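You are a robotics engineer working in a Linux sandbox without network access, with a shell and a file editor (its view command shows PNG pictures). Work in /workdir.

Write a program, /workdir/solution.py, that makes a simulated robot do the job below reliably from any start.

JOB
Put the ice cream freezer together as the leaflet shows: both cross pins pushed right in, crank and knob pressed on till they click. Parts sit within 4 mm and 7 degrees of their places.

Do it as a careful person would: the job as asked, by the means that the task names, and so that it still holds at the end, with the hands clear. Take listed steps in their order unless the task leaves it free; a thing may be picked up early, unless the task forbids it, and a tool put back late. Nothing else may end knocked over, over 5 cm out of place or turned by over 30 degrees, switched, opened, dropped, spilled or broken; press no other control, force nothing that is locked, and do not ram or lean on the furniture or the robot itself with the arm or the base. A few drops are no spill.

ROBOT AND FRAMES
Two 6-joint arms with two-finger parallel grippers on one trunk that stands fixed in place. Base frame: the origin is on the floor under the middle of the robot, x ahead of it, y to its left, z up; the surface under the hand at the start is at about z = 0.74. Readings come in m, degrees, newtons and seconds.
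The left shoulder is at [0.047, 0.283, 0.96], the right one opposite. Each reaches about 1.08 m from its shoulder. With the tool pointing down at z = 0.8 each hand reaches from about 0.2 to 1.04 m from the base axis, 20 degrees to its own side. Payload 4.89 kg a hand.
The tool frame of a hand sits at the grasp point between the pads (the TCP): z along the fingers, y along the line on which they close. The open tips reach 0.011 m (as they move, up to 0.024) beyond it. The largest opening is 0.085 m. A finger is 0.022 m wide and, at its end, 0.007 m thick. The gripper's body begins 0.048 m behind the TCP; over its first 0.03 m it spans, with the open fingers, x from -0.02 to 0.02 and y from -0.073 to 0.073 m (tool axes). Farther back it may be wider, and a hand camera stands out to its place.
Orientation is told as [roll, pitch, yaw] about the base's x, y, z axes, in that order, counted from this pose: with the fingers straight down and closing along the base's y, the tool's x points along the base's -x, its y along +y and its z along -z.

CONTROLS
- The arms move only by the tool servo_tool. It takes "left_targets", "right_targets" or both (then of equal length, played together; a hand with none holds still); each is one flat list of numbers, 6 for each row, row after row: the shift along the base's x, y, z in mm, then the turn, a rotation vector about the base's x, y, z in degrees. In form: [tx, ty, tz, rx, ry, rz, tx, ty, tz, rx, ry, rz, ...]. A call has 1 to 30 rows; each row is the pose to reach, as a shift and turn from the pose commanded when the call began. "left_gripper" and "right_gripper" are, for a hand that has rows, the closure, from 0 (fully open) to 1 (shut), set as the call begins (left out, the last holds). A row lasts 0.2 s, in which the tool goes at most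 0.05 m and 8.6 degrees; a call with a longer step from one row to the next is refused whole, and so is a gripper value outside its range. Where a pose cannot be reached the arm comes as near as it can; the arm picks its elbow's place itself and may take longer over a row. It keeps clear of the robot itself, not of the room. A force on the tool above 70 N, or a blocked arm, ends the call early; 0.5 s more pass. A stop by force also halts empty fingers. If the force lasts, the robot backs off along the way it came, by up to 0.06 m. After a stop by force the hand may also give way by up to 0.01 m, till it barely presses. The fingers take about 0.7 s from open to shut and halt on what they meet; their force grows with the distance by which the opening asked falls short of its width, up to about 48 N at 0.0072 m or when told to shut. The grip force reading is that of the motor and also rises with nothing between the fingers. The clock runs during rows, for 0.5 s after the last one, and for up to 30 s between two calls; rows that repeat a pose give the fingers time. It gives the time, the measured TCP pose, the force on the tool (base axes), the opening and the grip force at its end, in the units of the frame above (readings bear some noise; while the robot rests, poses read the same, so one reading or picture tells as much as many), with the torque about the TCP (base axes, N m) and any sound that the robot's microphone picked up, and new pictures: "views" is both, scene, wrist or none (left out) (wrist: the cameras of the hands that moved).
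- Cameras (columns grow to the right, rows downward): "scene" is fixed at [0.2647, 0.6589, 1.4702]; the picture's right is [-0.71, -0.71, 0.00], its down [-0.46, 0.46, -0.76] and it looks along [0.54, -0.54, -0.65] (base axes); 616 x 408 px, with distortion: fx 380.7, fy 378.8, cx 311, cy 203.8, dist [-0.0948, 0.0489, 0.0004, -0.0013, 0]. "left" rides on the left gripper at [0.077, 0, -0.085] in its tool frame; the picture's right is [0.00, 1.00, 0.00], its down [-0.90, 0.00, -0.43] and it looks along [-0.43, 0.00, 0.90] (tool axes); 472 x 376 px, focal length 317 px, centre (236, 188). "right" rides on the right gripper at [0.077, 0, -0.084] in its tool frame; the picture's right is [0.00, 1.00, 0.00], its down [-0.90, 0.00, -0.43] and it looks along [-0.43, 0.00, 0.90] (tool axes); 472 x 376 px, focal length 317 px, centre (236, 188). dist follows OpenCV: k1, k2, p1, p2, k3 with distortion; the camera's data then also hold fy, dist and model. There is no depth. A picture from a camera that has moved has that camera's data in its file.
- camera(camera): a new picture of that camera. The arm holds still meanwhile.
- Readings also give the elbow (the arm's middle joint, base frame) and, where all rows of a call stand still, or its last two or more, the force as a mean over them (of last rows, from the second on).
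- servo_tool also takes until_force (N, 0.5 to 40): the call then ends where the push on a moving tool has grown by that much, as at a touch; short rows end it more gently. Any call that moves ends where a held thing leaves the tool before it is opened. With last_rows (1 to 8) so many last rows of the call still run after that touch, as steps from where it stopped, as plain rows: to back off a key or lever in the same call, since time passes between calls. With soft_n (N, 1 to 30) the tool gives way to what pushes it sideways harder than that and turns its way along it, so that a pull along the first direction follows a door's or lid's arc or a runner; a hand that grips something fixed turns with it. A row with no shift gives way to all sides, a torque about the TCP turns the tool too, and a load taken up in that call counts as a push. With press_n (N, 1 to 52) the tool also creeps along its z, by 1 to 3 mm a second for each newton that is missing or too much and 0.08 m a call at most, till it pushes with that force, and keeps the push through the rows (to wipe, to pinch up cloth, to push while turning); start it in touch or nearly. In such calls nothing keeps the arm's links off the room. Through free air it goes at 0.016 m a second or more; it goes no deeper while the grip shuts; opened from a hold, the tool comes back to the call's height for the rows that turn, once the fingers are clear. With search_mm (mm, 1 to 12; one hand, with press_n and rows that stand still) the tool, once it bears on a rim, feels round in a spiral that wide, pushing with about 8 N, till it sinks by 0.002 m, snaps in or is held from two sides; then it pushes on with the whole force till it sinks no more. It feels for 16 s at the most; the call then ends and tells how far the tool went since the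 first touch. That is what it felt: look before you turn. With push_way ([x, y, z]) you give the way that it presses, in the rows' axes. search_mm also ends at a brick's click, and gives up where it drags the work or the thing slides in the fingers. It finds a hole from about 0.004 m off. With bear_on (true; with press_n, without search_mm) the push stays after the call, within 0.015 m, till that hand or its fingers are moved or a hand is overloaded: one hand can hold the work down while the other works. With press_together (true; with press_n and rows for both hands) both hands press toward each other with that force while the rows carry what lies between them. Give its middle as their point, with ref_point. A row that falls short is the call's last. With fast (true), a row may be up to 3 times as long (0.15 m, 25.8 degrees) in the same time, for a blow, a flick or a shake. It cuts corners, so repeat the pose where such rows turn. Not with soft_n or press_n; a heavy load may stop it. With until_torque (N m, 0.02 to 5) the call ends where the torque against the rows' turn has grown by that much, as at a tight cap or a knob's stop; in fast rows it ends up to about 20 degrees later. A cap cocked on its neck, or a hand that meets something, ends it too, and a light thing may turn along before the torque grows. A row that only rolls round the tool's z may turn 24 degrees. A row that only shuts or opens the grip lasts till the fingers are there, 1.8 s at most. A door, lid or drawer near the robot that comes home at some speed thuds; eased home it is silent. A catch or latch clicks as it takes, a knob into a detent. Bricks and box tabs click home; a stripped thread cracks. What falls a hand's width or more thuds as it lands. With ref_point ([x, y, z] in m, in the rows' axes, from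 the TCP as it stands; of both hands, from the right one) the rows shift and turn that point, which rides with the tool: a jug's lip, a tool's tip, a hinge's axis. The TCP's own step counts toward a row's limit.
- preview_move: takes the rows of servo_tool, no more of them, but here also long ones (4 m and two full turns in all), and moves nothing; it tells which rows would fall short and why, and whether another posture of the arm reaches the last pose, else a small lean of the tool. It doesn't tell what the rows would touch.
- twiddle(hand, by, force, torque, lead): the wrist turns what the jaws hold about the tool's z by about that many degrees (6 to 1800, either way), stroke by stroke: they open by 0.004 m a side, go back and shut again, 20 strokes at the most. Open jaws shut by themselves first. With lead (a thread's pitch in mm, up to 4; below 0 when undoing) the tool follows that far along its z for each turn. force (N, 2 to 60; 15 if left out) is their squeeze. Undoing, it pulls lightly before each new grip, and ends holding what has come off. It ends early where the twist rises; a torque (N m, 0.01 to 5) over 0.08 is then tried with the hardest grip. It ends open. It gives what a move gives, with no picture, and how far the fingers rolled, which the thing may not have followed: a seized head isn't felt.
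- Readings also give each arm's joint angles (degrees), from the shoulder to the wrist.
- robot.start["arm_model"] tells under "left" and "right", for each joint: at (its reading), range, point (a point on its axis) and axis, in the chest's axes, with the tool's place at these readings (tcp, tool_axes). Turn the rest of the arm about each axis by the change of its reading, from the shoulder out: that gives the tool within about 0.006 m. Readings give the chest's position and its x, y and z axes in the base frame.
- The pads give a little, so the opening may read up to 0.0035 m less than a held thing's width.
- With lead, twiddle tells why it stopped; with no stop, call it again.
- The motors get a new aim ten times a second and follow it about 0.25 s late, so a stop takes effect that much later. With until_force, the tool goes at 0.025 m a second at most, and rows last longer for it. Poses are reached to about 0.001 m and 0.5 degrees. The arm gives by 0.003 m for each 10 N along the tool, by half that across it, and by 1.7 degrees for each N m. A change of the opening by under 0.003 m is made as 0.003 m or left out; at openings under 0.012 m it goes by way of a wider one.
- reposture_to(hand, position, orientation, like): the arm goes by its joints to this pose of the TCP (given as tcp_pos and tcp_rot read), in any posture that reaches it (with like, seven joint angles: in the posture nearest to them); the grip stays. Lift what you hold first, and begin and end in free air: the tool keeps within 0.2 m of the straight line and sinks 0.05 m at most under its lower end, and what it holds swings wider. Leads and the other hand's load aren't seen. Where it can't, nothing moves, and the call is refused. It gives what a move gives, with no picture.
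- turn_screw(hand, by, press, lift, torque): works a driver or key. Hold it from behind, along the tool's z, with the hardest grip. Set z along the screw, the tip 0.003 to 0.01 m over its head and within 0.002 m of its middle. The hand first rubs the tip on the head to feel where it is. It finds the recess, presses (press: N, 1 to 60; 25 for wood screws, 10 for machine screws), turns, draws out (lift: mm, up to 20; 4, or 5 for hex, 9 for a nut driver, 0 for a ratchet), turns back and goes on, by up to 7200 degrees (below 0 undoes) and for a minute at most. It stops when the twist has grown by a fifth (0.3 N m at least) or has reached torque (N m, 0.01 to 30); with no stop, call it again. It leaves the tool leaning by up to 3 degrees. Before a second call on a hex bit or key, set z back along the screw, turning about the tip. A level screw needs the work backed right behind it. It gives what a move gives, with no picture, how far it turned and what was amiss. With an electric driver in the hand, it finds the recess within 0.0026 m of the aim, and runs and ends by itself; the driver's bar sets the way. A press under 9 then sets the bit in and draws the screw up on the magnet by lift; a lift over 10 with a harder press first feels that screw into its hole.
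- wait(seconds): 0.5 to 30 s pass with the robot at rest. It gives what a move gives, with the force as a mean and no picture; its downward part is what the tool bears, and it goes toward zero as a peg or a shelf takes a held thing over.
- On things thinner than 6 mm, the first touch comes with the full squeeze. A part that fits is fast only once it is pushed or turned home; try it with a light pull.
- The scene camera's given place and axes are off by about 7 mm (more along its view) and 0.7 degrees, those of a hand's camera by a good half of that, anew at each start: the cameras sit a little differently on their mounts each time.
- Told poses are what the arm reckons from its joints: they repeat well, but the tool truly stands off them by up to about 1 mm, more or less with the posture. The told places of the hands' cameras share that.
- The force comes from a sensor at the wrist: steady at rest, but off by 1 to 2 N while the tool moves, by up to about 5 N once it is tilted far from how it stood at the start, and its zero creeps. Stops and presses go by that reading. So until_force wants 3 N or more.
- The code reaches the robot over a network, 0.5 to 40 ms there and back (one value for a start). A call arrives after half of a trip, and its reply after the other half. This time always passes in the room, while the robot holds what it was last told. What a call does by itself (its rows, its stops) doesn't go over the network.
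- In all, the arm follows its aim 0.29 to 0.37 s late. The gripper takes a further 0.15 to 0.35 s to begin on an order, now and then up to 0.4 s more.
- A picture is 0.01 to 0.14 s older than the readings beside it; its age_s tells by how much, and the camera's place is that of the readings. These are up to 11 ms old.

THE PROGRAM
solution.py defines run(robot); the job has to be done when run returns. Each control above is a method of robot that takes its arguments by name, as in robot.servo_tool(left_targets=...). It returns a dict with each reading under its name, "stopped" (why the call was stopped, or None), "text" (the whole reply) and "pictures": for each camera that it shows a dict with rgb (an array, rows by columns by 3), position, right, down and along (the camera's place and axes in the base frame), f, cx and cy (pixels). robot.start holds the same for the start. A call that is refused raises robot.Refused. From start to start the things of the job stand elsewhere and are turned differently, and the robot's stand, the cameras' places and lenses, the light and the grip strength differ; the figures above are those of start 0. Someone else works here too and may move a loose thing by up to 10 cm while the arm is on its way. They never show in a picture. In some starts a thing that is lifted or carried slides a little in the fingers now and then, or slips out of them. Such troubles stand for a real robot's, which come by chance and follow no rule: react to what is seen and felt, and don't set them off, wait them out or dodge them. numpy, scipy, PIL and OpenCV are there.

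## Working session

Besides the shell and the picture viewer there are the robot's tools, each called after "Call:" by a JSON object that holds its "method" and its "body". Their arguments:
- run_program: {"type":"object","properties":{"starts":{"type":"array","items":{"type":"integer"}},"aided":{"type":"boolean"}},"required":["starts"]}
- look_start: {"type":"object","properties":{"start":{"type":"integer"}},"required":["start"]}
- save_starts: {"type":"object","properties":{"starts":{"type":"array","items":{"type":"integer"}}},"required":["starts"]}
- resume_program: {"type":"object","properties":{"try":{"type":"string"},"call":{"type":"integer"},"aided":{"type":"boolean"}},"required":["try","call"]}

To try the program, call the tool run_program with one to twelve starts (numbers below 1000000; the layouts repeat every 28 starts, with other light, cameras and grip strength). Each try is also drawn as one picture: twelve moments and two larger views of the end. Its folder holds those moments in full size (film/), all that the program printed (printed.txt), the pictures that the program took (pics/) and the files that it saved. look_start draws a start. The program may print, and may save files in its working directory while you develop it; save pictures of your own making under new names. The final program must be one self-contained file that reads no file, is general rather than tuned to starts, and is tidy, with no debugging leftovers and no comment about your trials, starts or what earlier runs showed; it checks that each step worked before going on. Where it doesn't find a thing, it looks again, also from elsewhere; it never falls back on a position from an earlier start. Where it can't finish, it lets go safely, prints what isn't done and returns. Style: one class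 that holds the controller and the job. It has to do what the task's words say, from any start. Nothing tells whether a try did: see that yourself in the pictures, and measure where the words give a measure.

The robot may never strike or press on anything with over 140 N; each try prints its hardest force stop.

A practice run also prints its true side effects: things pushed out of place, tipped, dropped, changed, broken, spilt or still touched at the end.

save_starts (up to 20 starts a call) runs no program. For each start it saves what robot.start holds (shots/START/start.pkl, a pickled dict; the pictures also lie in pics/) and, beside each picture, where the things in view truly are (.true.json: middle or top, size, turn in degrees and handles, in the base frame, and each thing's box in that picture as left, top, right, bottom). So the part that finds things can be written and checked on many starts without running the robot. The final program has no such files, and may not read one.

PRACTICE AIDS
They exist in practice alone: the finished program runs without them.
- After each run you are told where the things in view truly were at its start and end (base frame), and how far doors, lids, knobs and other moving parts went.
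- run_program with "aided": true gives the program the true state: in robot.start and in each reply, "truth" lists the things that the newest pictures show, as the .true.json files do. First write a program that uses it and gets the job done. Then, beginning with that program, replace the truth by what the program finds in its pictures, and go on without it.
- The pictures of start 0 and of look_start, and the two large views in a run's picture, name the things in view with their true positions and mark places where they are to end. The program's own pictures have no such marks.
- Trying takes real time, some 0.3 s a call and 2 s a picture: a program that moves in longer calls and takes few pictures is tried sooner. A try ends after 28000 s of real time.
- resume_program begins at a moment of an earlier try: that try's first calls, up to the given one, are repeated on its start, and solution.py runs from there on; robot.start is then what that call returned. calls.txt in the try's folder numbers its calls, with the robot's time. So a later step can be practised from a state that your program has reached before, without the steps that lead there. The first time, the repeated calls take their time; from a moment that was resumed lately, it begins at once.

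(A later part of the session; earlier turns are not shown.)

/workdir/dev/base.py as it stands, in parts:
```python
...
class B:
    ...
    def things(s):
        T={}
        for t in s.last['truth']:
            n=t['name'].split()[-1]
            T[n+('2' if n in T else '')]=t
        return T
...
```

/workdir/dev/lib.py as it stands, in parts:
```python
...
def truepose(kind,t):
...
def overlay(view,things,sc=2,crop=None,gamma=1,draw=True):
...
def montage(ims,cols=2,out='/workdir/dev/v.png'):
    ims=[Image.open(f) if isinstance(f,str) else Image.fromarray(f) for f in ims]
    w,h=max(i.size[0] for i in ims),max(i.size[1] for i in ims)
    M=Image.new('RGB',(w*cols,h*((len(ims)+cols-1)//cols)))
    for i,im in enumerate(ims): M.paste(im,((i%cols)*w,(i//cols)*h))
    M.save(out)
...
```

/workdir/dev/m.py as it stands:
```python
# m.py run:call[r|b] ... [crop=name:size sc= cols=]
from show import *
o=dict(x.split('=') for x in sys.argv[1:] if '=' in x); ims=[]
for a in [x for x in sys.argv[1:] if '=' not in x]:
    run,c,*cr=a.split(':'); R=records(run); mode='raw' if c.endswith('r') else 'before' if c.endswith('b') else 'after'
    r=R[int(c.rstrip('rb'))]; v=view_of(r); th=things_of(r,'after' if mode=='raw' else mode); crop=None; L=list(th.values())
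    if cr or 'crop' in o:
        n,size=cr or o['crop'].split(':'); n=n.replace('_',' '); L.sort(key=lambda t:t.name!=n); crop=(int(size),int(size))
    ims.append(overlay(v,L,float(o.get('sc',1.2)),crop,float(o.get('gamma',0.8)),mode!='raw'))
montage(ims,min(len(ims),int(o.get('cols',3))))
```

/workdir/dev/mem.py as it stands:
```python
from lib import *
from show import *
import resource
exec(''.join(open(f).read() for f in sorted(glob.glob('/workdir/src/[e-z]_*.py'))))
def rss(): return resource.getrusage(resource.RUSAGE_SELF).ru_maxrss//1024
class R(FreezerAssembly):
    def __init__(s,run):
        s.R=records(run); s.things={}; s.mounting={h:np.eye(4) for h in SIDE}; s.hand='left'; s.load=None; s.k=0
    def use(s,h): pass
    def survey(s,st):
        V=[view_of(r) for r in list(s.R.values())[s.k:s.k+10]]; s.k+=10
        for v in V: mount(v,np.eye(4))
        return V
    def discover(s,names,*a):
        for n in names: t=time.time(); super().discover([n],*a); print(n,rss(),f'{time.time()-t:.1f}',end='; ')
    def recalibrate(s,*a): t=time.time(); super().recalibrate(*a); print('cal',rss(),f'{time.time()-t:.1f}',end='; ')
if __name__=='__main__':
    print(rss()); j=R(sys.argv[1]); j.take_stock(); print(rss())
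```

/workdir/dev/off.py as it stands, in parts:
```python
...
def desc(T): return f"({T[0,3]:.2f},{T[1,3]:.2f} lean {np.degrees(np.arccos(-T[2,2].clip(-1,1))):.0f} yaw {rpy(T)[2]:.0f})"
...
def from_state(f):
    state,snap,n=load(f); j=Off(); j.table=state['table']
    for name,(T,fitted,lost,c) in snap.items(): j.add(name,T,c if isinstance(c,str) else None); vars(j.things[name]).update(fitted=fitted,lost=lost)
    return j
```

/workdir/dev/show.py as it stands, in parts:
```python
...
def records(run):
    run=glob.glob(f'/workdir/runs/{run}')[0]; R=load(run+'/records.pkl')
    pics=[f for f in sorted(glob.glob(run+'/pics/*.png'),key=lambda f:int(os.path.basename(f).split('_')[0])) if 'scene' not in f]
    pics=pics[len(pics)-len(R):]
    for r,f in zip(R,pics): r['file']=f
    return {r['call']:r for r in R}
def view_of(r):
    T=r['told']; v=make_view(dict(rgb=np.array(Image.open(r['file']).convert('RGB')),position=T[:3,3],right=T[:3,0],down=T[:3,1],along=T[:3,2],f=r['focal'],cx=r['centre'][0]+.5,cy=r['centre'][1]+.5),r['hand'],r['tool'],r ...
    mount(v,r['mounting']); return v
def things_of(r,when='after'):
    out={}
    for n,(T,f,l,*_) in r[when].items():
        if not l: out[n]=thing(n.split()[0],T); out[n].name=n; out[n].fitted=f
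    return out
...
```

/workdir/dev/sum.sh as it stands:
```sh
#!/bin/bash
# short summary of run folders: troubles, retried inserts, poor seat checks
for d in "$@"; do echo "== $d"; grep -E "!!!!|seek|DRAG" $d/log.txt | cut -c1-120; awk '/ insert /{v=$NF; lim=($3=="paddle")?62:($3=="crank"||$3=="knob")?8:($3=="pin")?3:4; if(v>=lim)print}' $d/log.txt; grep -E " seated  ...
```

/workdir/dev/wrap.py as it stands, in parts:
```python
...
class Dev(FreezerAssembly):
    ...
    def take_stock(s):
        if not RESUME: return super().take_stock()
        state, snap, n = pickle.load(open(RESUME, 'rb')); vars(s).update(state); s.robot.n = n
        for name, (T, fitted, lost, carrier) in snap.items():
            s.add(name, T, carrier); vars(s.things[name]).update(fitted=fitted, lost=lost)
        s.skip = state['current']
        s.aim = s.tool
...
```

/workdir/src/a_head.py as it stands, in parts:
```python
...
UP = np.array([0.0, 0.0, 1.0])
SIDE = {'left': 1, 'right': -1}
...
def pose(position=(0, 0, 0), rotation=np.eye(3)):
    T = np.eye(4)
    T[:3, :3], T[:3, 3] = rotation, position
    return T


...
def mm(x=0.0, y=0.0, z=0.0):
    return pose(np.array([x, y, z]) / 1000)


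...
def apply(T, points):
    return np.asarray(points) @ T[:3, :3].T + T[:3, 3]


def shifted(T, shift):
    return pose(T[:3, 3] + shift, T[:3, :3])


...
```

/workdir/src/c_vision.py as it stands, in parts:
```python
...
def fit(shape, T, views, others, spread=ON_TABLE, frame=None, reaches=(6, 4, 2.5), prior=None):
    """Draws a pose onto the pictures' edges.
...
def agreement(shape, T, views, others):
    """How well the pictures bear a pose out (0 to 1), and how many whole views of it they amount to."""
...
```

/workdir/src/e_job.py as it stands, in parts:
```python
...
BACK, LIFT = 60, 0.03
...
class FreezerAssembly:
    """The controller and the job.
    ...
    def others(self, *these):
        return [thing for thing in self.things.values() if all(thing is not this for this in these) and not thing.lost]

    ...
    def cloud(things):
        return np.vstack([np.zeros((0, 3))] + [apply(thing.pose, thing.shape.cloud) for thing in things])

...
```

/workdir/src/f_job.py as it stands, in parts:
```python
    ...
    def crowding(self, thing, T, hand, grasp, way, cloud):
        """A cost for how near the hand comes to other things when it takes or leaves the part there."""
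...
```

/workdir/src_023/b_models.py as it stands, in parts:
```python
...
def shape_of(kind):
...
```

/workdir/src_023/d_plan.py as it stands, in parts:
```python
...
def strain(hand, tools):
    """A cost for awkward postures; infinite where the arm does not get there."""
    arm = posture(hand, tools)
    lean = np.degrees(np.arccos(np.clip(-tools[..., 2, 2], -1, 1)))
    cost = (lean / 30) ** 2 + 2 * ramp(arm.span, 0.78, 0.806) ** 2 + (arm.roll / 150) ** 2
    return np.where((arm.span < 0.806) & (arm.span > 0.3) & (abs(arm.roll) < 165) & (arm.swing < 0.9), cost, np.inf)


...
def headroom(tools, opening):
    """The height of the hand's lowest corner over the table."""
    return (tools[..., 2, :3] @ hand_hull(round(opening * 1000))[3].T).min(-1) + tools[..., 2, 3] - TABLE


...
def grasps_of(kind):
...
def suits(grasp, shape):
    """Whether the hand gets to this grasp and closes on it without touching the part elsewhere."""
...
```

Call:
{"method": "run_program", "body": {"starts": [41,42,43,44,45,46,47,48,49], "aided": true}}

```text
start 41: the program ran to its end; ended at 605 s after 322 calls; force stops 0; side effects: none; picture: runs/028_start41/film.png
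truly, at the start (base frame, m): ice cream freezer tub middle [0.858, -0.074, 0.828], turned 3.0 degrees; cream can middle [0.64, 0.083, 0.798], turned 32.0 degrees; freezer dasher middle [0.886, 0.345, 0.831], turned -51.0 degrees; beech paddle middle [0.834, 0.087, 0.804], turned -57.0 degrees; beech paddle middle [0.881, 0.117, 0.804], turned -57.0 degrees; can lid middle [0.727, 0.315, 0.756], turned -84.0 degrees; crank frame middle [0.893, -0.375, 0.752], turned -101.0 degrees; cross pin middle [0.695, -0.142, 0.748], turned -150.0 degrees; cross pin middle [0.73, -0.241, 0.748], turned 136.0 degrees; freezer crank middle [0.816, -0.275, 0.756], turned -91.0 degrees; crank knob middle [0.746, -0.374, 0.753], turned -39.0 degrees; paddle holder middle [0.857, 0.102, 0.758], turned -57.0 degrees
truly, at the end (base frame, m): ice cream freezer tub middle [0.701, -0.019, 0.828], turned -90.0 degrees; cream can middle [0.702, -0.018, 0.812], turned 30.0 degrees; can lid middle [0.702, -0.019, 0.878], turned -118.0 degrees; crank frame middle [0.702, -0.019, 0.91], turned -90.0 degrees; cross pin middle [0.69, -0.107, 0.906], turned -89.0 degrees; cross pin middle [0.689, 0.069, 0.906], turned -90.0 degrees; freezer crank middle [0.702, -0.05, 0.939], turned -89.0 degrees; crank knob middle [0.702, -0.085, 0.954], turned -60.0 degrees
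The freezer is put together.
calls 322 pics 112 t 605 cpu 93 MB 245

start 42: the program ran to its end; ended at 638 s after 341 calls; force stops 0; side effects: none; picture: runs/028_start42/film.png
truly, at the start (base frame, m): ice cream freezer tub middle [0.782, 0.07, 0.828], turned -179.0 degrees; cream can middle [0.69, 0.233, 0.798], turned -113.0 degrees; freezer dasher middle [0.747, 0.512, 0.831], turned 117.0 degrees; beech paddle middle [0.88, 0.38, 0.804], turned -99.0 degrees; beech paddle middle [0.935, 0.372, 0.804], turned -99.0 degrees; can lid middle [0.939, 0.227, 0.756], turned -12.0 degrees; crank frame middle [0.877, -0.191, 0.752], turned -93.0 degrees; cross pin middle [0.686, -0.067, 0.748], turned 100.0 degrees; cross pin middle [0.685, -0.146, 0.748], turned -63.0 degrees; freezer crank middle [0.759, -0.237, 0.752], turned -51.0 degrees; crank knob middle [0.665, -0.303, 0.753], turned 168.0 degrees; paddle holder middle [0.908, 0.376, 0.758], turned -99.0 degrees
truly, at the end (base frame, m): ice cream freezer tub middle [0.771, 0.06, 0.828], turned -90.0 degrees; cream can middle [0.77, 0.06, 0.812], turned -113.0 degrees; can lid middle [0.771, 0.06, 0.878], turned -43.0 degrees; crank frame middle [0.771, 0.059, 0.91], turned -89.0 degrees; cross pin middle [0.758, 0.148, 0.906], turned -89.0 degrees; cross pin middle [0.759, -0.029, 0.906], turned -90.0 degrees; freezer crank middle [0.771, 0.028, 0.939], turned -89.0 degrees; crank knob middle [0.772, -0.006, 0.954], turned -164.0 degrees
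Trying again: the crank slipped out
The freezer is put together.
calls 341 pics 120 t 638 cpu 85 MB 243

start 43: the program ran to its end; ended at 235 s after 118 calls; force stops 0; side effects: none; picture: runs/028_start43/film.png
truly, at the start (base frame, m): ice cream freezer tub middle [0.841, 0.021, 0.828], turned -85.0 degrees; cream can middle [0.716, 0.209, 0.798], turned -89.0 degrees; freezer dasher middle [1.0, 0.111, 0.831], turned -154.0 degrees; beech paddle middle [0.855, 0.31, 0.804], turned -112.0 degrees; beech paddle middle [0.906, 0.289, 0.804], turned -112.0 degrees; can lid middle [0.677, 0.35, 0.756], turned -178.0 degrees; crank frame middle [0.914, -0.296, 0.752], turned 67.0 degrees; cross pin middle [0.665, -0.02, 0.748], turned -122.0 degrees; cross pin middle [0.655, -0.187, 0.748], turned 99.0 degrees; freezer crank middle [0.778, -0.147, 0.752], turned 167.0 degrees; crank knob middle [0.767, -0.29, 0.762], turned -97.0 degrees
truly, at the end (base frame, m): ice cream freezer tub middle [0.76, 0.079, 0.828], turned -90.0 degrees; cream can middle [0.76, 0.079, 0.812], turned -121.0 degrees; freezer dasher middle [1.0, 0.111, 0.831], turned -154.0 degrees; beech paddle middle [0.855, 0.31, 0.804], turned -112.0 degrees; beech paddle middle [0.906, 0.289, 0.804], turned -112.0 degrees; can lid middle [0.677, 0.35, 0.756], turned -178.0 degrees; crank frame middle [0.914, -0.296, 0.752], turned 67.0 degrees; cross pin middle [0.665, -0.02, 0.748], turned -122.0 degrees; cross pin middle [0.655, -0.187, 0.748], turned 99.0 degrees; freezer crank middle [0.778, -0.147, 0.752], turned 167.0 degrees; crank knob middle [0.767, -0.29, 0.762], turned -97.0 degrees
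Trying again: the fingers cannot get at the dasher
Trying again: the fingers cannot get at the dasher
Trying again: the fingers cannot get at the dasher
Trying again: the fingers cannot get at the dasher
Trying again: the fingers cannot get at the dasher
Trying again: the fingers cannot get at the dasher
Trying again: the fingers cannot get at the dasher
Trying again: the fingers cannot get at the dasher
Trying again: the fingers cannot get at the dasher
Stopped (too many attempts). Not done: dasher, paddle 1, paddle 2, lid, frame, pin 1, pin 2, crank, knob.
calls 118 pics 47 t 235 cpu 72 MB 243

start 44: the program ran to its end; ended at 720 s after 413 calls; force stops 0; side effects: none; picture: runs/028_start44/film.png
truly, at the start (base frame, m): ice cream freezer tub middle [0.737, 0.066, 0.828], turned -58.0 degrees; cream can middle [0.68, 0.263, 0.798], turned 18.0 degrees; freezer dasher middle [0.945, 0.078, 0.831], turned -91.0 degrees; beech paddle middle [0.797, 0.294, 0.804], turned -67.0 degrees; beech paddle middle [0.849, 0.316, 0.804], turned -67.0 degrees; can lid middle [0.662, 0.493, 0.756], turned 70.0 degrees; crank frame middle [0.926, -0.182, 0.752], turned 89.0 degrees; cross pin middle [0.681, -0.179, 0.748], turned 14.0 degrees; cross pin middle [0.75, -0.187, 0.748], turned 169.0 degrees; freezer crank middle [0.855, -0.171, 0.752], turned 76.0 degrees; crank knob middle [0.784, -0.298, 0.753], turned -26.0 degrees; paddle holder middle [0.823, 0.305, 0.758], turned -67.0 degrees
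truly, at the end (base frame, m): ice cream freezer tub middle [0.731, 0.041, 0.828], turned -90.0 degrees; cream can middle [0.731, 0.041, 0.812], turned 14.0 degrees; can lid middle [0.731, 0.041, 0.878], turned 21.0 degrees; crank frame middle [0.731, 0.04, 0.91], turned 90.0 degrees; cross pin middle [0.719, -0.047, 0.906], turned -90.0 degrees; cross pin middle [0.718, 0.129, 0.906], turned -90.0 degrees; freezer crank middle [0.731, 0.009, 0.939], turned -91.0 degrees; crank knob middle [0.73, -0.025, 0.954], turned 26.0 degrees
Trying again: the fingers missed the crank
Trying again: the knob does not go in
The freezer is put together.
calls 413 pics 146 t 720 cpu 103 MB 243

start 45: the program ran to its end; ended at 340 s after 167 calls; force stops 0; side effects: none; picture: runs/028_start45/film.png
truly, at the start (base frame, m): ice cream freezer tub middle [0.748, 0.145, 0.828], turned 149.0 degrees; cream can middle [0.732, 0.353, 0.798], turned 72.0 degrees; freezer dasher middle [0.678, -0.089, 0.831], turned -20.0 degrees; beech paddle middle [0.837, 0.366, 0.804], turned -90.0 degrees; beech paddle middle [0.893, 0.366, 0.804], turned -90.0 degrees; can lid middle [0.988, 0.153, 0.756], turned -21.0 degrees; crank frame middle [0.868, -0.112, 0.752], turned 171.0 degrees; cross pin middle [0.82, -0.039, 0.748], turned -77.0 degrees; cross pin middle [0.677, -0.262, 0.748], turned -163.0 degrees; freezer crank middle [0.787, -0.291, 0.752], turned 12.0 degrees; crank knob middle [0.863, -0.389, 0.753], turned -105.0 degrees
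truly, at the end (base frame, m): ice cream freezer tub middle [0.721, 0.111, 0.828], turned -90.0 degrees; cream can middle [0.721, 0.111, 0.812], turned 22.0 degrees; freezer dasher middle [0.721, 0.111, 0.849], turned -91.0 degrees; beech paddle middle [0.721, 0.134, 0.813], turned -91.0 degrees; beech paddle middle [0.72, 0.087, 0.813], turned -91.0 degrees; can lid middle [0.988, 0.153, 0.756], turned -21.0 degrees; crank frame middle [0.868, -0.112, 0.752], turned 171.0 degrees; cross pin middle [0.82, -0.039, 0.748], turned -77.0 degrees; cross pin middle [0.677, -0.262, 0.748], turned -163.0 degrees; freezer crank middle [0.787, -0.291, 0.752], turned 12.0 degrees; crank knob middle [0.863, -0.389, 0.753], turned -105.0 degrees
Trying again: the fingers cannot get at the lid
Trying again: the fingers cannot get at the lid
Trying again: the fingers cannot get at the lid
Trying again: the fingers cannot get at the lid
Trying again: the fingers cannot get at the lid
Trying again: the fingers cannot get at the lid
Trying again: the fingers cannot get at the lid
Trying again: the fingers cannot get at the lid
Trying again: the fingers cannot get at the lid
Stopped (too many attempts). Not done: lid, frame, pin 1, pin 2, crank, knob.
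calls 167 pics 65 t 340 cpu 83 MB 243

start 46: the program ran to its end; ended at 605 s after 319 calls; force stops 0; side effects: none; picture: runs/028_start46/film.png
truly, at the start (base frame, m): ice cream freezer tub middle [0.781, -0.028, 0.828], turned 175.0 degrees; cream can middle [0.68, 0.165, 0.798], turned 21.0 degrees; freezer dasher middle [0.833, 0.216, 0.831], turned -148.0 degrees; beech paddle middle [0.948, 0.25, 0.804], turned -87.0 degrees; beech paddle middle [1.004, 0.253, 0.804], turned -87.0 degrees; can lid middle [0.729, 0.334, 0.756], turned -5.0 degrees; crank frame middle [0.824, -0.402, 0.752], turned 124.0 degrees; cross pin middle [0.703, -0.173, 0.748], turned -86.0 degrees; cross pin middle [0.709, -0.245, 0.748], turned -171.0 degrees; freezer crank middle [0.845, -0.177, 0.752], turned -24.0 degrees; crank knob middle [0.695, -0.361, 0.753], turned 61.0 degrees
truly, at the end (base frame, m): ice cream freezer tub middle [0.721, 0.03, 0.828], turned -90.0 degrees; cream can middle [0.721, 0.03, 0.812], turned -8.0 degrees; can lid middle [0.721, 0.031, 0.878], turned -30.0 degrees; crank frame middle [0.721, 0.03, 0.91], turned -90.0 degrees; cross pin middle [0.708, -0.057, 0.906], turned -90.0 degrees; cross pin middle [0.709, 0.118, 0.906], turned -90.0 degrees; freezer crank middle [0.721, -0.001, 0.939], turned -89.0 degrees; crank knob middle [0.721, -0.035, 0.954], turned -162.0 degrees
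The freezer is put together.
calls 319 pics 112 t 605 cpu 85 MB 243

start 47: the program ran to its end; ended at 595 s after 325 calls; force stops 0; side effects: none; picture: runs/028_start47/film.png
truly, at the start (base frame, m): ice cream freezer tub middle [0.877, 0.109, 0.828], turned -2.0 degrees; cream can middle [0.673, 0.002, 0.798], turned -34.0 degrees; freezer dasher middle [0.913, 0.518, 0.831], turned 35.0 degrees; beech paddle middle [0.943, 0.33, 0.804], turned -97.0 degrees; beech paddle middle [0.998, 0.323, 0.804], turned -97.0 degrees; can lid middle [0.701, 0.153, 0.756], turned 104.0 degrees; crank frame middle [0.838, -0.385, 0.752], turned -153.0 degrees; cross pin middle [0.704, -0.113, 0.748], turned -54.0 degrees; cross pin middle [0.831, -0.218, 0.748], turned 104.0 degrees; freezer crank middle [0.84, -0.105, 0.756], turned -64.0 degrees; crank knob middle [0.653, -0.283, 0.753], turned 89.0 degrees; paddle holder middle [0.971, 0.326, 0.758], turned -97.0 degrees
truly, at the end (base frame, m): ice cream freezer tub middle [0.733, 0.102, 0.828], turned -91.0 degrees; cream can middle [0.732, 0.103, 0.812], turned -61.0 degrees; can lid middle [0.732, 0.103, 0.878], turned 80.0 degrees; crank frame middle [0.733, 0.102, 0.91], turned -91.0 degrees; cross pin middle [0.719, 0.015, 0.906], turned -92.0 degrees; cross pin middle [0.723, 0.19, 0.906], turned -90.0 degrees; freezer crank middle [0.732, 0.071, 0.939], turned -91.0 degrees; crank knob middle [0.731, 0.037, 0.954], turned -153.0 degrees
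The freezer is put together.
calls 325 pics 112 t 595 cpu 93 MB 243

start 48: the program ran to its end; ended at 1068 s after 527 calls; force stops 0; side effects: none; picture: runs/028_start48/film.png
truly, at the start (base frame, m): ice cream freezer tub middle [0.844, 0.001, 0.828], turned -113.0 degrees; cream can middle [0.694, 0.244, 0.798], turned -137.0 degrees; freezer dasher middle [0.872, 0.197, 0.831], turned -32.0 degrees; beech paddle middle [0.955, 0.309, 0.804], turned -63.0 degrees; beech paddle middle [1.005, 0.334, 0.804], turned -63.0 degrees; can lid middle [0.702, 0.389, 0.756], turned -122.0 degrees; crank frame middle [0.923, -0.287, 0.752], turned -86.0 degrees; cross pin middle [0.683, -0.072, 0.748], turned -176.0 degrees; cross pin middle [0.661, -0.147, 0.748], turned -79.0 degrees; freezer crank middle [0.835, -0.258, 0.752], turned -86.0 degrees; crank knob middle [0.655, -0.29, 0.753], turned 17.0 degrees
truly, at the end (base frame, m): ice cream freezer tub middle [0.77, 0.005, 0.828], turned -91.0 degrees; cream can middle [0.77, 0.005, 0.812], turned 152.0 degrees; can lid middle [0.77, 0.006, 0.878], turned -166.0 degrees; crank frame middle [0.77, 0.005, 0.91], turned 89.0 degrees; cross pin middle [0.756, -0.082, 0.906], turned -92.0 degrees; cross pin middle [0.76, 0.093, 0.906], turned -91.0 degrees; freezer crank middle [0.769, -0.027, 0.939], turned -91.0 degrees; crank knob middle [0.769, -0.061, 0.954], turned -55.0 degrees
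Trying again: the fingers missed the pin 2
Trying again: the pin 2 slipped out
Trying again: the tub slipped out
Trying again: the can slipped out
Trying again: the paddle 1 slipped out
Trying again: the paddle 1 slipped out
The freezer is put together.
calls 527 pics 178 t 1068 cpu 118 MB 244

start 49: the program ran to its end; ended at 649 s after 328 calls; force stops 0; side effects: none; picture: runs/028_start49/film.png
truly, at the start (base frame, m): ice cream freezer tub middle [0.836, 0.06, 0.828], turned -68.0 degrees; cream can middle [0.871, 0.299, 0.798], turned -33.0 degrees; freezer dasher middle [0.992, 0.276, 0.831], turned -122.0 degrees; beech paddle middle [0.806, 0.401, 0.804], turned -84.0 degrees; beech paddle middle [0.861, 0.407, 0.804], turned -84.0 degrees; can lid middle [0.751, 0.562, 0.756], turned 45.0 degrees; crank frame middle [0.929, -0.275, 0.752], turned -14.0 degrees; cross pin middle [0.668, -0.082, 0.748], turned -88.0 degrees; cross pin middle [0.668, -0.14, 0.748], turned -115.0 degrees; freezer crank middle [0.815, -0.164, 0.752], turned 135.0 degrees; crank knob middle [0.739, -0.303, 0.753], turned 88.0 degrees
truly, at the end (base frame, m): ice cream freezer tub middle [0.751, 0.11, 0.828], turned -90.0 degrees; cream can middle [0.751, 0.111, 0.812], turned -82.0 degrees; can lid middle [0.751, 0.111, 0.878], turned -15.0 degrees; crank frame middle [0.751, 0.11, 0.91], turned 90.0 degrees; cross pin middle [0.737, 0.198, 0.906], turned -89.0 degrees; cross pin middle [0.739, 0.023, 0.906], turned -90.0 degrees; freezer crank middle [0.752, 0.079, 0.939], turned -88.0 degrees; crank knob middle [0.753, 0.045, 0.954], turned -149.0 degrees
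The freezer is put together.
calls 328 pics 115 t 649 cpu 84 MB 243
```

```bash
cd /workdir; dev/sum.sh runs/028_*
```

```text
== runs/028_start41
== runs/028_start42
256 !!!! RuntimeError('the crank slipped out')
260 seek crank 0.73 <758 -195 740 lean0 yaw120>
314 insert knob 21.70
319 insert knob 22.17
324 insert knob 23.33
289 seated crank 0.83 1.00 4.09 | err [-0.8 0.0 2.4] y-90 t0 z924
== runs/028_start43
84 !!!! RuntimeError('the fingers cannot get at the dasher')
88 !!!! RuntimeError('the fingers cannot get at the dasher')
92 !!!! RuntimeError('the fingers cannot get at the dasher')
96 !!!! RuntimeError('the fingers cannot get at the dasher')
100 !!!! RuntimeError('the fingers cannot get at the dasher')
104 !!!! RuntimeError('the fingers cannot get at the dasher')
108 !!!! RuntimeError('the fingers cannot get at the dasher')
112 !!!! RuntimeError('the fingers cannot get at the dasher')
116 !!!! RuntimeError('the fingers cannot get at the dasher')
== runs/028_start44
233 !!!! RuntimeError('the fingers missed the crank')
244 seek crank 0.63 <902 -259 752 lean90 yaw-99>
363 !!!! RuntimeError('the knob does not go in')
326 insert knob 26.08
331 insert knob 25.84
336 insert knob 25.14
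341 insert knob 25.22
346 insert knob 24.39
351 insert knob 23.70
356 insert knob 25.75
361 insert knob 24.86
392 insert knob 22.57
== runs/028_start45
133 !!!! RuntimeError('the fingers cannot get at the lid')
137 !!!! RuntimeError('the fingers cannot get at the lid')
141 !!!! RuntimeError('the fingers cannot get at the lid')
145 !!!! RuntimeError('the fingers cannot get at the lid')
149 !!!! RuntimeError('the fingers cannot get at the lid')
153 !!!! RuntimeError('the fingers cannot get at the lid')
157 !!!! RuntimeError('the fingers cannot get at the lid')
161 !!!! RuntimeError('the fingers cannot get at the lid')
165 !!!! RuntimeError('the fingers cannot get at the lid')
== runs/028_start46
== runs/028_start47
== runs/028_start48
34 !!!! RuntimeError('the fingers missed the pin 2')
46 seek pin 2 0.72 <676 10 748 lean90 yaw180>
60 !!!! RuntimeError('the pin 2 slipped out')
64 seek pin 2 0.87 <754 -235 748 lean90 yaw90>
83 !!!! RuntimeError('the tub slipped out')
87 seek tub 0.82 <768 6 739 lean0 yaw-92>
106 !!!! RuntimeError('the can slipped out')
117 seek can 0.83 <742 253 779 lean90 yaw-80>
190 !!!! RuntimeError('the paddle 1 slipped out')
195 seek paddle 1 0.87 <829 163 743 lean90 yaw-42>
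208 seek paddle 1 0.84 <867 215 743 lean90 yaw139>
217 seek paddle 1 0.82 <887 244 743 lean90 yaw139>
226 seek paddle 1 0.82 <840 198 743 lean90 yaw-41>
235 seek paddle 1 0.82 <806 181 743 lean90 yaw-41>
244 seek paddle 1 0.83 <887 289 743 lean90 yaw139>
253 seek paddle 1 0.82 <855 273 743 lean90 yaw139>
263 seek paddle 1 0.83 <790 198 743 lean90 yaw-41>
274 !!!! RuntimeError('the paddle 1 slipped out')
418 insert pin 2 34.49
423 insert pin 2 33.53
428 insert pin 2 37.73
433 insert pin 2 34.90
438 insert pin 2 38.24
300 seated paddle 1 0.84 0.50 23.69 | err [-2.9 1.6 23.9] y-92 t180 z763
519 seated knob 0.95 0.96 4.47 | err [1.3 -2.3 2.9] y-55 t0 z933
303 pressed paddle 1 -0.72 False
== runs/028_start49
207 seek pin 2 0.85 <659 -135 748 lean90 yaw-115>
```

```bash
cd /workdir; grep -h -E "=====|site" runs/028_start4[35]/log.txt | cut -c1-80; cd dev; cat > t6.py <<'EOF'
from off import *
for f,n in (('../runs/028_start43/state_84.pkl','dasher'),('../runs/028_start45/state_133.pkl','lid')):
    j=from_state(f); t=j.things[n]; print(n,t.pose[:3,3],j.things['tub'].pose[:3,3],j.things['leaflet'].pose[:3,3])
    G=grasps_of(t.kind); rows=[]
    for h in SIDE:
        for g in G:
            T=t.pose@g.pose
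            c=max(strain(h,X) for X in (T,shifted(T,UP*LIFT),T@mm(z=-BACK)))
            if np.isfinite(c) and headroom(T,g.width)>0.001 and T[2,2]<-0.3 and suits(g,t.shape):
                rows.append((float(c),h,desc(T),j.crowding(t,t.pose,h,g,None,j.cloud(j.others(t))),[o.name for o in j.others(t) if np.isinf(j.crowding(t,t.pose,h,g,None,j.cloud([o])))]))
    print(len(rows)); [print(r) for r in sorted(rows)[:6]]
EOF
python t6.py
```

```text
24 ===== place_tub call 24 cpu 61.92
24 site [0.76 0.08] ['can']
43 site [0.76 0.08] []
59 site [0.76 0.08] []
62 ===== install can call 62 cpu 64.44
84 ===== install dasher call 84 cpu 65.86
24 ===== place_tub call 24 cpu 62.55
24 site [0.72 0.11] []
41 site [0.72 0.11] []
44 ===== install can call 44 cpu 64.26
68 ===== install dasher call 68 cpu 66.04
91 ===== install paddle 1 call 91 cpu 68.99
112 ===== install paddle 2 call 112 cpu 71.99
133 ===== install lid call 133 cpu 74.32
dasher [ 1.143 -0.201  0.739] [0.759 0.079 0.74 ] [1.28  0.223 0.741]
0
lid [ 1.067 -0.019  0.74 ] [0.721 0.111 0.739] [ 1.03  -0.195  0.739]
0
```

```bash
cd /workdir; sed -n '/===== install knob/,/insert knob 25.14/p' runs/028_start44/log.txt | grep -v "track tub" | cut -c1-135 | tail -n +2 | head -42; cd dev; python m.py 028_start44:323:knob:230 028_start44:326:knob:230 028_start44:326r:knob:230 028_start42:311:knob:230 028_start42:314:knob:230 028_start42:314r:knob:230 sc=1.8 cols=3
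```

```text
308 plan knob 0 4.28 right <762 -287 767 lean45 yaw-27> <738 -37 980 lean40 yaw-60>
   [309] r12 g0.00 p 723.7 -268.3 979.6 r 0 -45 -27 F -0 -0 1 w84.8  
   [310] r2 u12 g0.00 p 724.2 -268.0 909.6 r 0 -45 -27 F -0 0 2 w84.8  
311 track knob 0.96 1.00 [-0.9 0.3 1.2 0.2 0.4 0.1] | err [0.6 -0.1 1.1] y-26 t84 z737
   [312] r1 g0.44 p 723.3 -267.5 909.8 r -0 -45 -26 F -0 0 1 w47.9  
   [313] r3 u12 g0.44 p 722.9 -268.0 810.6 r -0 -45 -26 F -0 0 1 w47.9  
314 track knob 0.91 1.00 [-1.4 0.3 -0.1 -0.0 -0.0 -0.3] | err [-0.7 0.4 1.1] y-26 t84 z737
314 track knob 0.94 2.00 [1.5 -0.5 -0.2 -0.1 -0.1 0.2] | err [0.7 -0.2 0.8] y-26 t84 z737
   [315] r6 u5 p 760.9 -286.7 767.6 r -0 -45 -26 F -0 0 1 w47.9  
   [316] r4 g1.00 p 760.9 -286.7 767.6 r -0 -45 -26 F -0 0 1 w28.1  
316 closed 28.10 28.00
317 gripped 0.88 [-1.0 0.3 0.1 -0.0 -0.1 -0.1]
   [318] r5  p 761.3 -286.7 797.6 r -0 -45 -26 F -0 -0 1 w28.1  
319 load knob 0.84 0.96 [0.1 0.1 0.2 0.0 -1.8 -0.1] | err [-0.3 -0.1 1.1] y-22 t84 z767
   [320] r23  p 738.1 -36.9 1030.8 r 0 42 -60 F 0 -0 -1 w28.1  
321 load knob 0.95 | err [-0.2 -0.9 2.2] y-59 t3 z981
321 track crank 0.75 0.53 [0.2 -0.5 0.0 0.0 0.0 -1.7] | err [-0.3 0.1 -0.1] y-90 t0 z923
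   [322] r4 u4 p 734.1 -36.3 1008.7 r 0 42 -61 F -0 -0 -0 w28.1  
323 load knob 0.91 | err [0.3 0.1 2.2] y-61 t3 z959
323 track crank 0.76 0.55 [0.0 0.0 0.0 0.0 0.0 0.1] | err [-0.2 0.4 0.0] y-90 t0 z923
   [324] r2 u4 p 734.8 -35.5 1008.8 r 0 42 -61 F 0 -0 -0 w28.1  
   [325] r8 u4 s1 p 735.2 -35.9 1004.8 r 0 42 -61 F 0 -0 -0 w28.1 TOUCH 
326 load knob 0.92 | err [-0.0 0.2 2.1] y-61 t2 z955
326 track crank 0.76 0.56 [-0.0 0.1 0.1 0.0 0.0 0.1] | err [-0.7 0.5 -0.0] y-90 t0 z923
326 insert knob 26.08
   [327] r2  p 735.1 -36.0 1009.2 r 0 42 -61 F 0 -0 -1 w28.1  
328 load knob 0.92 | err [0.2 0.0 2.5] y-61 t2 z959
328 track crank 0.77 0.55 [0.0 -0.0 0.0 0.0 0.0 -0.1] | err [-0.1 0.0 0.0] y-90 t0 z923
   [329] r2 u4 p 735.1 -36.0 1009.1 r 0 42 -61 F 0 0 -1 w28.1  
   [330] r8 u4 s1 p 734.8 -36.3 1003.9 r 0 42 -61 F 0 0 -0 w28.1 TOUCH 
331 load knob 0.88 0.97 [-0.2 -0.1 0.6 -0.0 -1.1 0.0] | err [-0.3 1.1 2.7] y-61 t2 z954
331 track crank 0.77 0.56 [0.1 -0.2 0.0 0.0 0.0 -0.6] | err [-0.4 0.1 0.1] y-91 t0 z923
331 insert knob 25.84
   [332] r2  p 735.0 -36.4 1008.8 r 0 42 -61 F 0 -0 -1 w28.1  
333 load knob 0.98 | err [-0.1 1.0 2.5] y-61 t2 z959
333 track crank 0.76 0.55 [0.0 -0.2 0.0 0.0 0.0 -0.1] | err [-0.4 -0.0 0.0] y-91 t0 z923
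   [334] r2 u4 p 733.9 -35.8 1008.5 r 0 43 -62 F 0 -0 -1 w28.1  
   [335] r8 u4 s1 p 734.0 -35.5 1003.2 r 1 43 -62 F 0 -0 -1 w28.1 TOUCH 
336 load knob 0.95 | err [-0.9 1.0 2.3] y-62 t4 z953
336 track crank 0.79 0.53 [0.0 0.1 0.1 0.0 0.0 -0.2] | err [-0.3 -0.1 0.2] y-91 t0 z923
336 insert knob 25.14
```

View /workdir/dev/v.png

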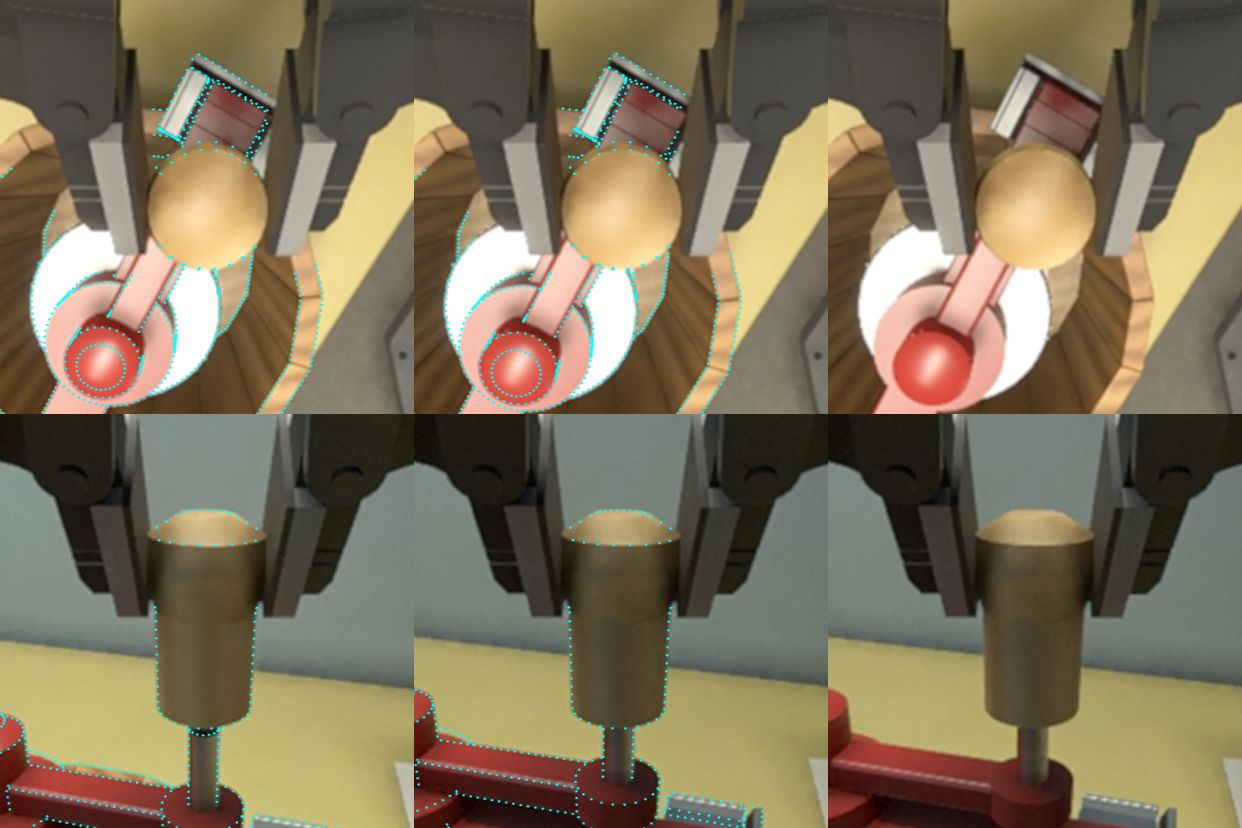

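```bash
cd /workdir/dev; cat > st.py <<'EOF'
# replay take_stock on recorded runs; print score and error of each find
from mem import *
import builtins
_search=search
def search(*a,**k):
    r=_search(*a,**k); R.last=r; return r
import mem; mem.search=search
FreezerAssembly.discover.__globals__['search']=search
class Q(R):
    def discover(s,names,views,least):
        for n in names:
            if n in s.things: continue
            FreezerAssembly.discover(s,[n],views,least); sc,T=R.last; k=n.split()[0]
            tr=[q for r in list(s.R.values())[:10] for q in r['truth'] if q['name'].split()[-1]==k]
            e=-1
            if tr and T is not None:
                c=apply(T,shape_of(k).corners); c=(c.min(0)+c.max(0))/2; e=min(np.linalg.norm((q['centre']-c)[:2]) for q in tr)*1000
            s.out.append(f'{n[:4]}{n[-1] if " " in n else ""} {sc:.2f}'+(f' !{e:.0f}' if e>12 else ' ?' if e<0 else ''))
    def recalibrate(s,*a): FreezerAssembly.recalibrate(s,*a)
    def survey(s,st):
        if s.k: raise LookupError('second survey')
        s.views=super().survey(st); return s.views
if __name__=='__main__':
  for run in sys.argv[1:]:
    j=Q(os.path.basename(run)); j.out=[]; t=time.time()
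    try: j.take_stock()
    except LookupError as e: j.out.append(str(e))
    print(os.path.basename(run).replace('_start',':'),'; '.join(j.out),f'{time.time()-t:.0f}s',flush=True)
EOF
ls -d ../runs/028_start4[1345] | OMP_NUM_THREADS=1 xargs -P 2 -n 1 python st.py; python m.py 028_start43:{2,4,6,8,10,13,15,17,19}r sc=0.85 cols=3 2>&1 | tail -1; grep -m12 "\[" ../runs/028_start43/log.txt | cut -c1-12 | tr '\n' ' '
```

```text
028:43 tub 0.78; leaf 0.69 !575; can 0.81; lid 0.89; fram 0.88; hold 0.65; dash 0.49 !342; cran 0.69; pin 1 0.92; pin 2 0.89; knob 0.96 61s
028:41 tub 0.75; leaf 0.70 !480; can 0.83; lid 0.86; fram 0.86; hold 0.57; dash 0.82; cran 0.75; pin 1 0.89; pin 2 0.79; knob 0.91 62s
028:45 tub 0.62; leaf 0.82 ?; can 0.72; lid 0.66 !190; fram 0.68; hold 0.46; dash 0.77; cran 0.67; pin 1 0.89; pin 2 0.77; knob 0.87 64s
028:44 tub 0.73; leaf 0.86 ?; can 0.79; lid 0.85; fram 0.78; hold 0.57; dash 0.69; cran 0.57; pin 1 0.84; pin 2 0.83; knob 0.82 68s
KeyError: 2
   [1] r12 g    [2] l9 g0    [4] l5 g0    [5] l1 u1    [7] l7 g0    [9] l13 g    [11] l22     [13] l14     [14] r8 g    [16] r5 g    [17] r1 u    [19] r7 g 
```

```bash
cd /workdir/dev; cat > sv.py <<'EOF'
# survey pictures with the stock as found
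from show import *
R=records(sys.argv[1]); L=list(R.values()); th=list(things_of(L[9]).values())
montage([overlay(view_of(dict(L[int(k)],mounting=L[10]['mounting'] if L[10]['hand']==L[int(k)]['hand'] else next(r['mounting'] for r in L[10:] if r['hand']==L[int(k)]['hand']))),th,0.9,None,0.8) for k in sys.argv[2:]],3)
EOF
python sv.py 028_start43 2 3 4 5 6 7; cp v.png v2.png; python sv.py 028_start45 2 3 4 5 6 7; python -c "
from PIL import Image
a,b=Image.open('v2.png'),Image.open('v.png'); M=Image.new('RGB',(a.width,a.height*2)); M.paste(a,(0,0)); M.paste(b,(0,a.height)); M.save('v.png')"
```

```text
Traceback (most recent call last):
  File "/workdir/dev/sv.py", line 4, in <module>
    montage([overlay(view_of(dict(L[int(k)],mounting=L[10]['mounting'] if L[10]['hand']==L[int(k)]['hand'] else next(r['mounting'] for r in L[10:] if r['hand']==L[int(k)]['hand']))),th,0.9,None,0.8) for k in sys.argv[2:]],3)
                                                                                                                ~~~~^^^^^^^^^^^^^^^^^^^^^^^^^^^^^^^^^^^^^^^^^^^^^^^^^^^^^^^^^^^^^^^
StopIteration
```

View /workdir/dev/v.png

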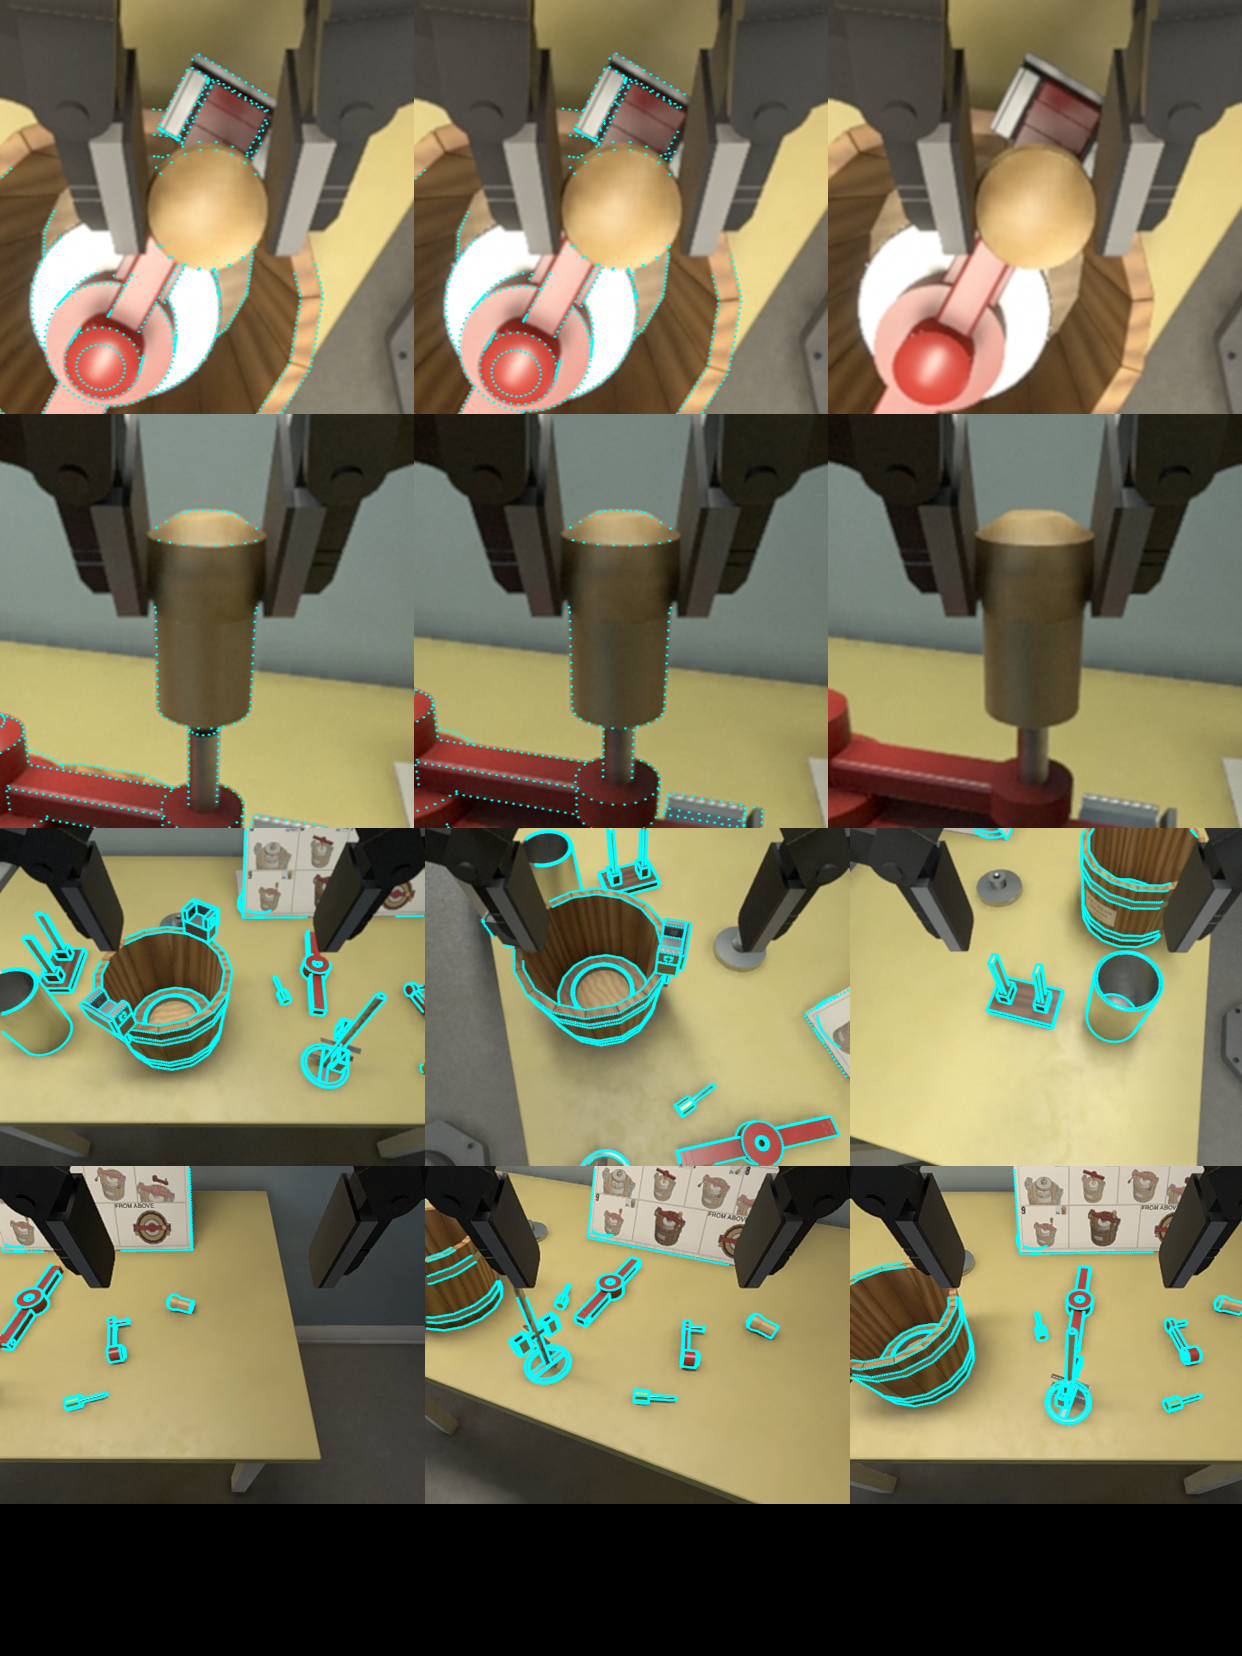

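```bash
cd /workdir/dev; cat > st2.py <<'EOF'
from st import *
run,name=sys.argv[1:3]
G=FreezerAssembly.discover.__globals__
def dbg(shape,rests,spots,views,others,**k):
    if shape is shape_of(name):
        tr=[q for r in list(j.R.values())[:10] for q in r['truth'] if q['name'].split()[-1]==name][0]
        T=truepose(name,tr)[0]; print('true',T[:3,3],tr['yaw'],agreement(shape,T,views,others)); T=fit(shape,T,views,others); print('fitted',T[:3,3],agreement(shape,T,views,others),[np.round(agreement(shape,T,[v],others),2).tolist() for v in views])
        print('spot dist',np.linalg.norm(spots-apply(T,shape.anchor)[:2],axis=1).min())
        bv=_search.__globals__['best_voted']
        def bv2(shape,trials,views,masks,count,apart):
            P=np.vstack([p for _,p in trials]); print('trials',len(trials),'nearest place',np.linalg.norm(P-apply(T,shape.anchor),axis=1).min())
            B=bv(shape,trials,views,masks,count,apart)
            for b in B:
                f=fit(shape,b,views,others); print(b[:3,3],np.degrees(np.arctan2(b[1,0],b[0,0])).round(),f[:3,3],np.round(agreement(shape,f,views,others),2))
            sys.exit()
        _search.__globals__['best_voted']=bv2
    r=_search(shape,rests,spots,views,others,**k); R.last=r; return r
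from st import _search
G['search']=dbg
j=Q(run); j.out=[]; j.take_stock()
EOF
export OMP_NUM_THREADS=1; python st2.py 028_start45 lid > o1 & python st2.py 028_start43 leaflet; wait; cat o1
```

```text
true [ 1.016 -0.342  0.74 ] -89.0 (np.float64(0.34916007915620556), 1.6631434990719938)
fitted [ 1.006 -0.344  0.741] (np.float64(0.8626742951093423), 1.5166943440461074) [[0.0, 0.0], [0.21, 0.08], [0.0, 0.0], [0.0, 0.0], [0.0, 0.0], [0.97, 0.32], [0.73, 0.32], [0.94, 0.34], [0.95, 0.14], [0.89, 0.31]]
spot dist 0.0017550883377198828
trials 5580 nearest place 0.0035897729765442467
[1.285 0.1   0.741] 90.0 [1.279 0.098 0.741] [0.75 1.4 ]
[1.285 0.103 0.741] 96.0 [1.279 0.099 0.741] [0.75 1.4 ]
[1.285 0.213 0.741] 96.0 [1.28  0.223 0.741] [0.78 1.16]
[1.285 0.    0.741] 90.0 [ 1.279 -0.006  0.741] [0.7  1.58]
[ 0.995 -0.41   0.741] 90.0 [ 0.998 -0.407  0.742] [0.68 1.98]
[ 0.995 -0.39   0.741] 90.0 [ 0.998 -0.394  0.742] [0.67 2.06]
true [0.988 0.153 0.74 ] -21.0 (np.float64(0.47837350714743243), 3.1203122280975335)
fitted [0.988 0.152 0.74 ] (np.float64(0.4579551437732986), 3.1296536965419137) [[0.66, 0.06], [0.31, 0.74], [0.35, 0.43], [0.48, 0.37], [0.48, 1.0], [0.0, 0.0], [0.28, 0.18], [0.5, 0.13], [0.56, 0.22], [0.0, 0.0]]
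spot dist 0.003093806807421728
trials 93 nearest place 0.003108326543474533
[0.98  0.155 0.74 ] 0.0 [0.981 0.155 0.739] [0.45 3.14]
[1.27 0.26 0.74] 0.0 [1.283 0.258 0.74 ] [0.24 4.  ]
[ 1.05 -0.02  0.74] 0.0 [ 1.056 -0.022  0.74 ] [0.64 1.89]
[ 0.665 -0.095  0.74 ] 0.0 [ 0.665 -0.095  0.74 ] [0.31 5.19]
[1.27 0.04 0.74] 0.0 [1.278 0.035 0.74 ] [0.19 2.17]
[ 1.135 -0.025  0.74 ] 0.0 [ 1.132 -0.02   0.74 ] [0.39 0.6 ]
```

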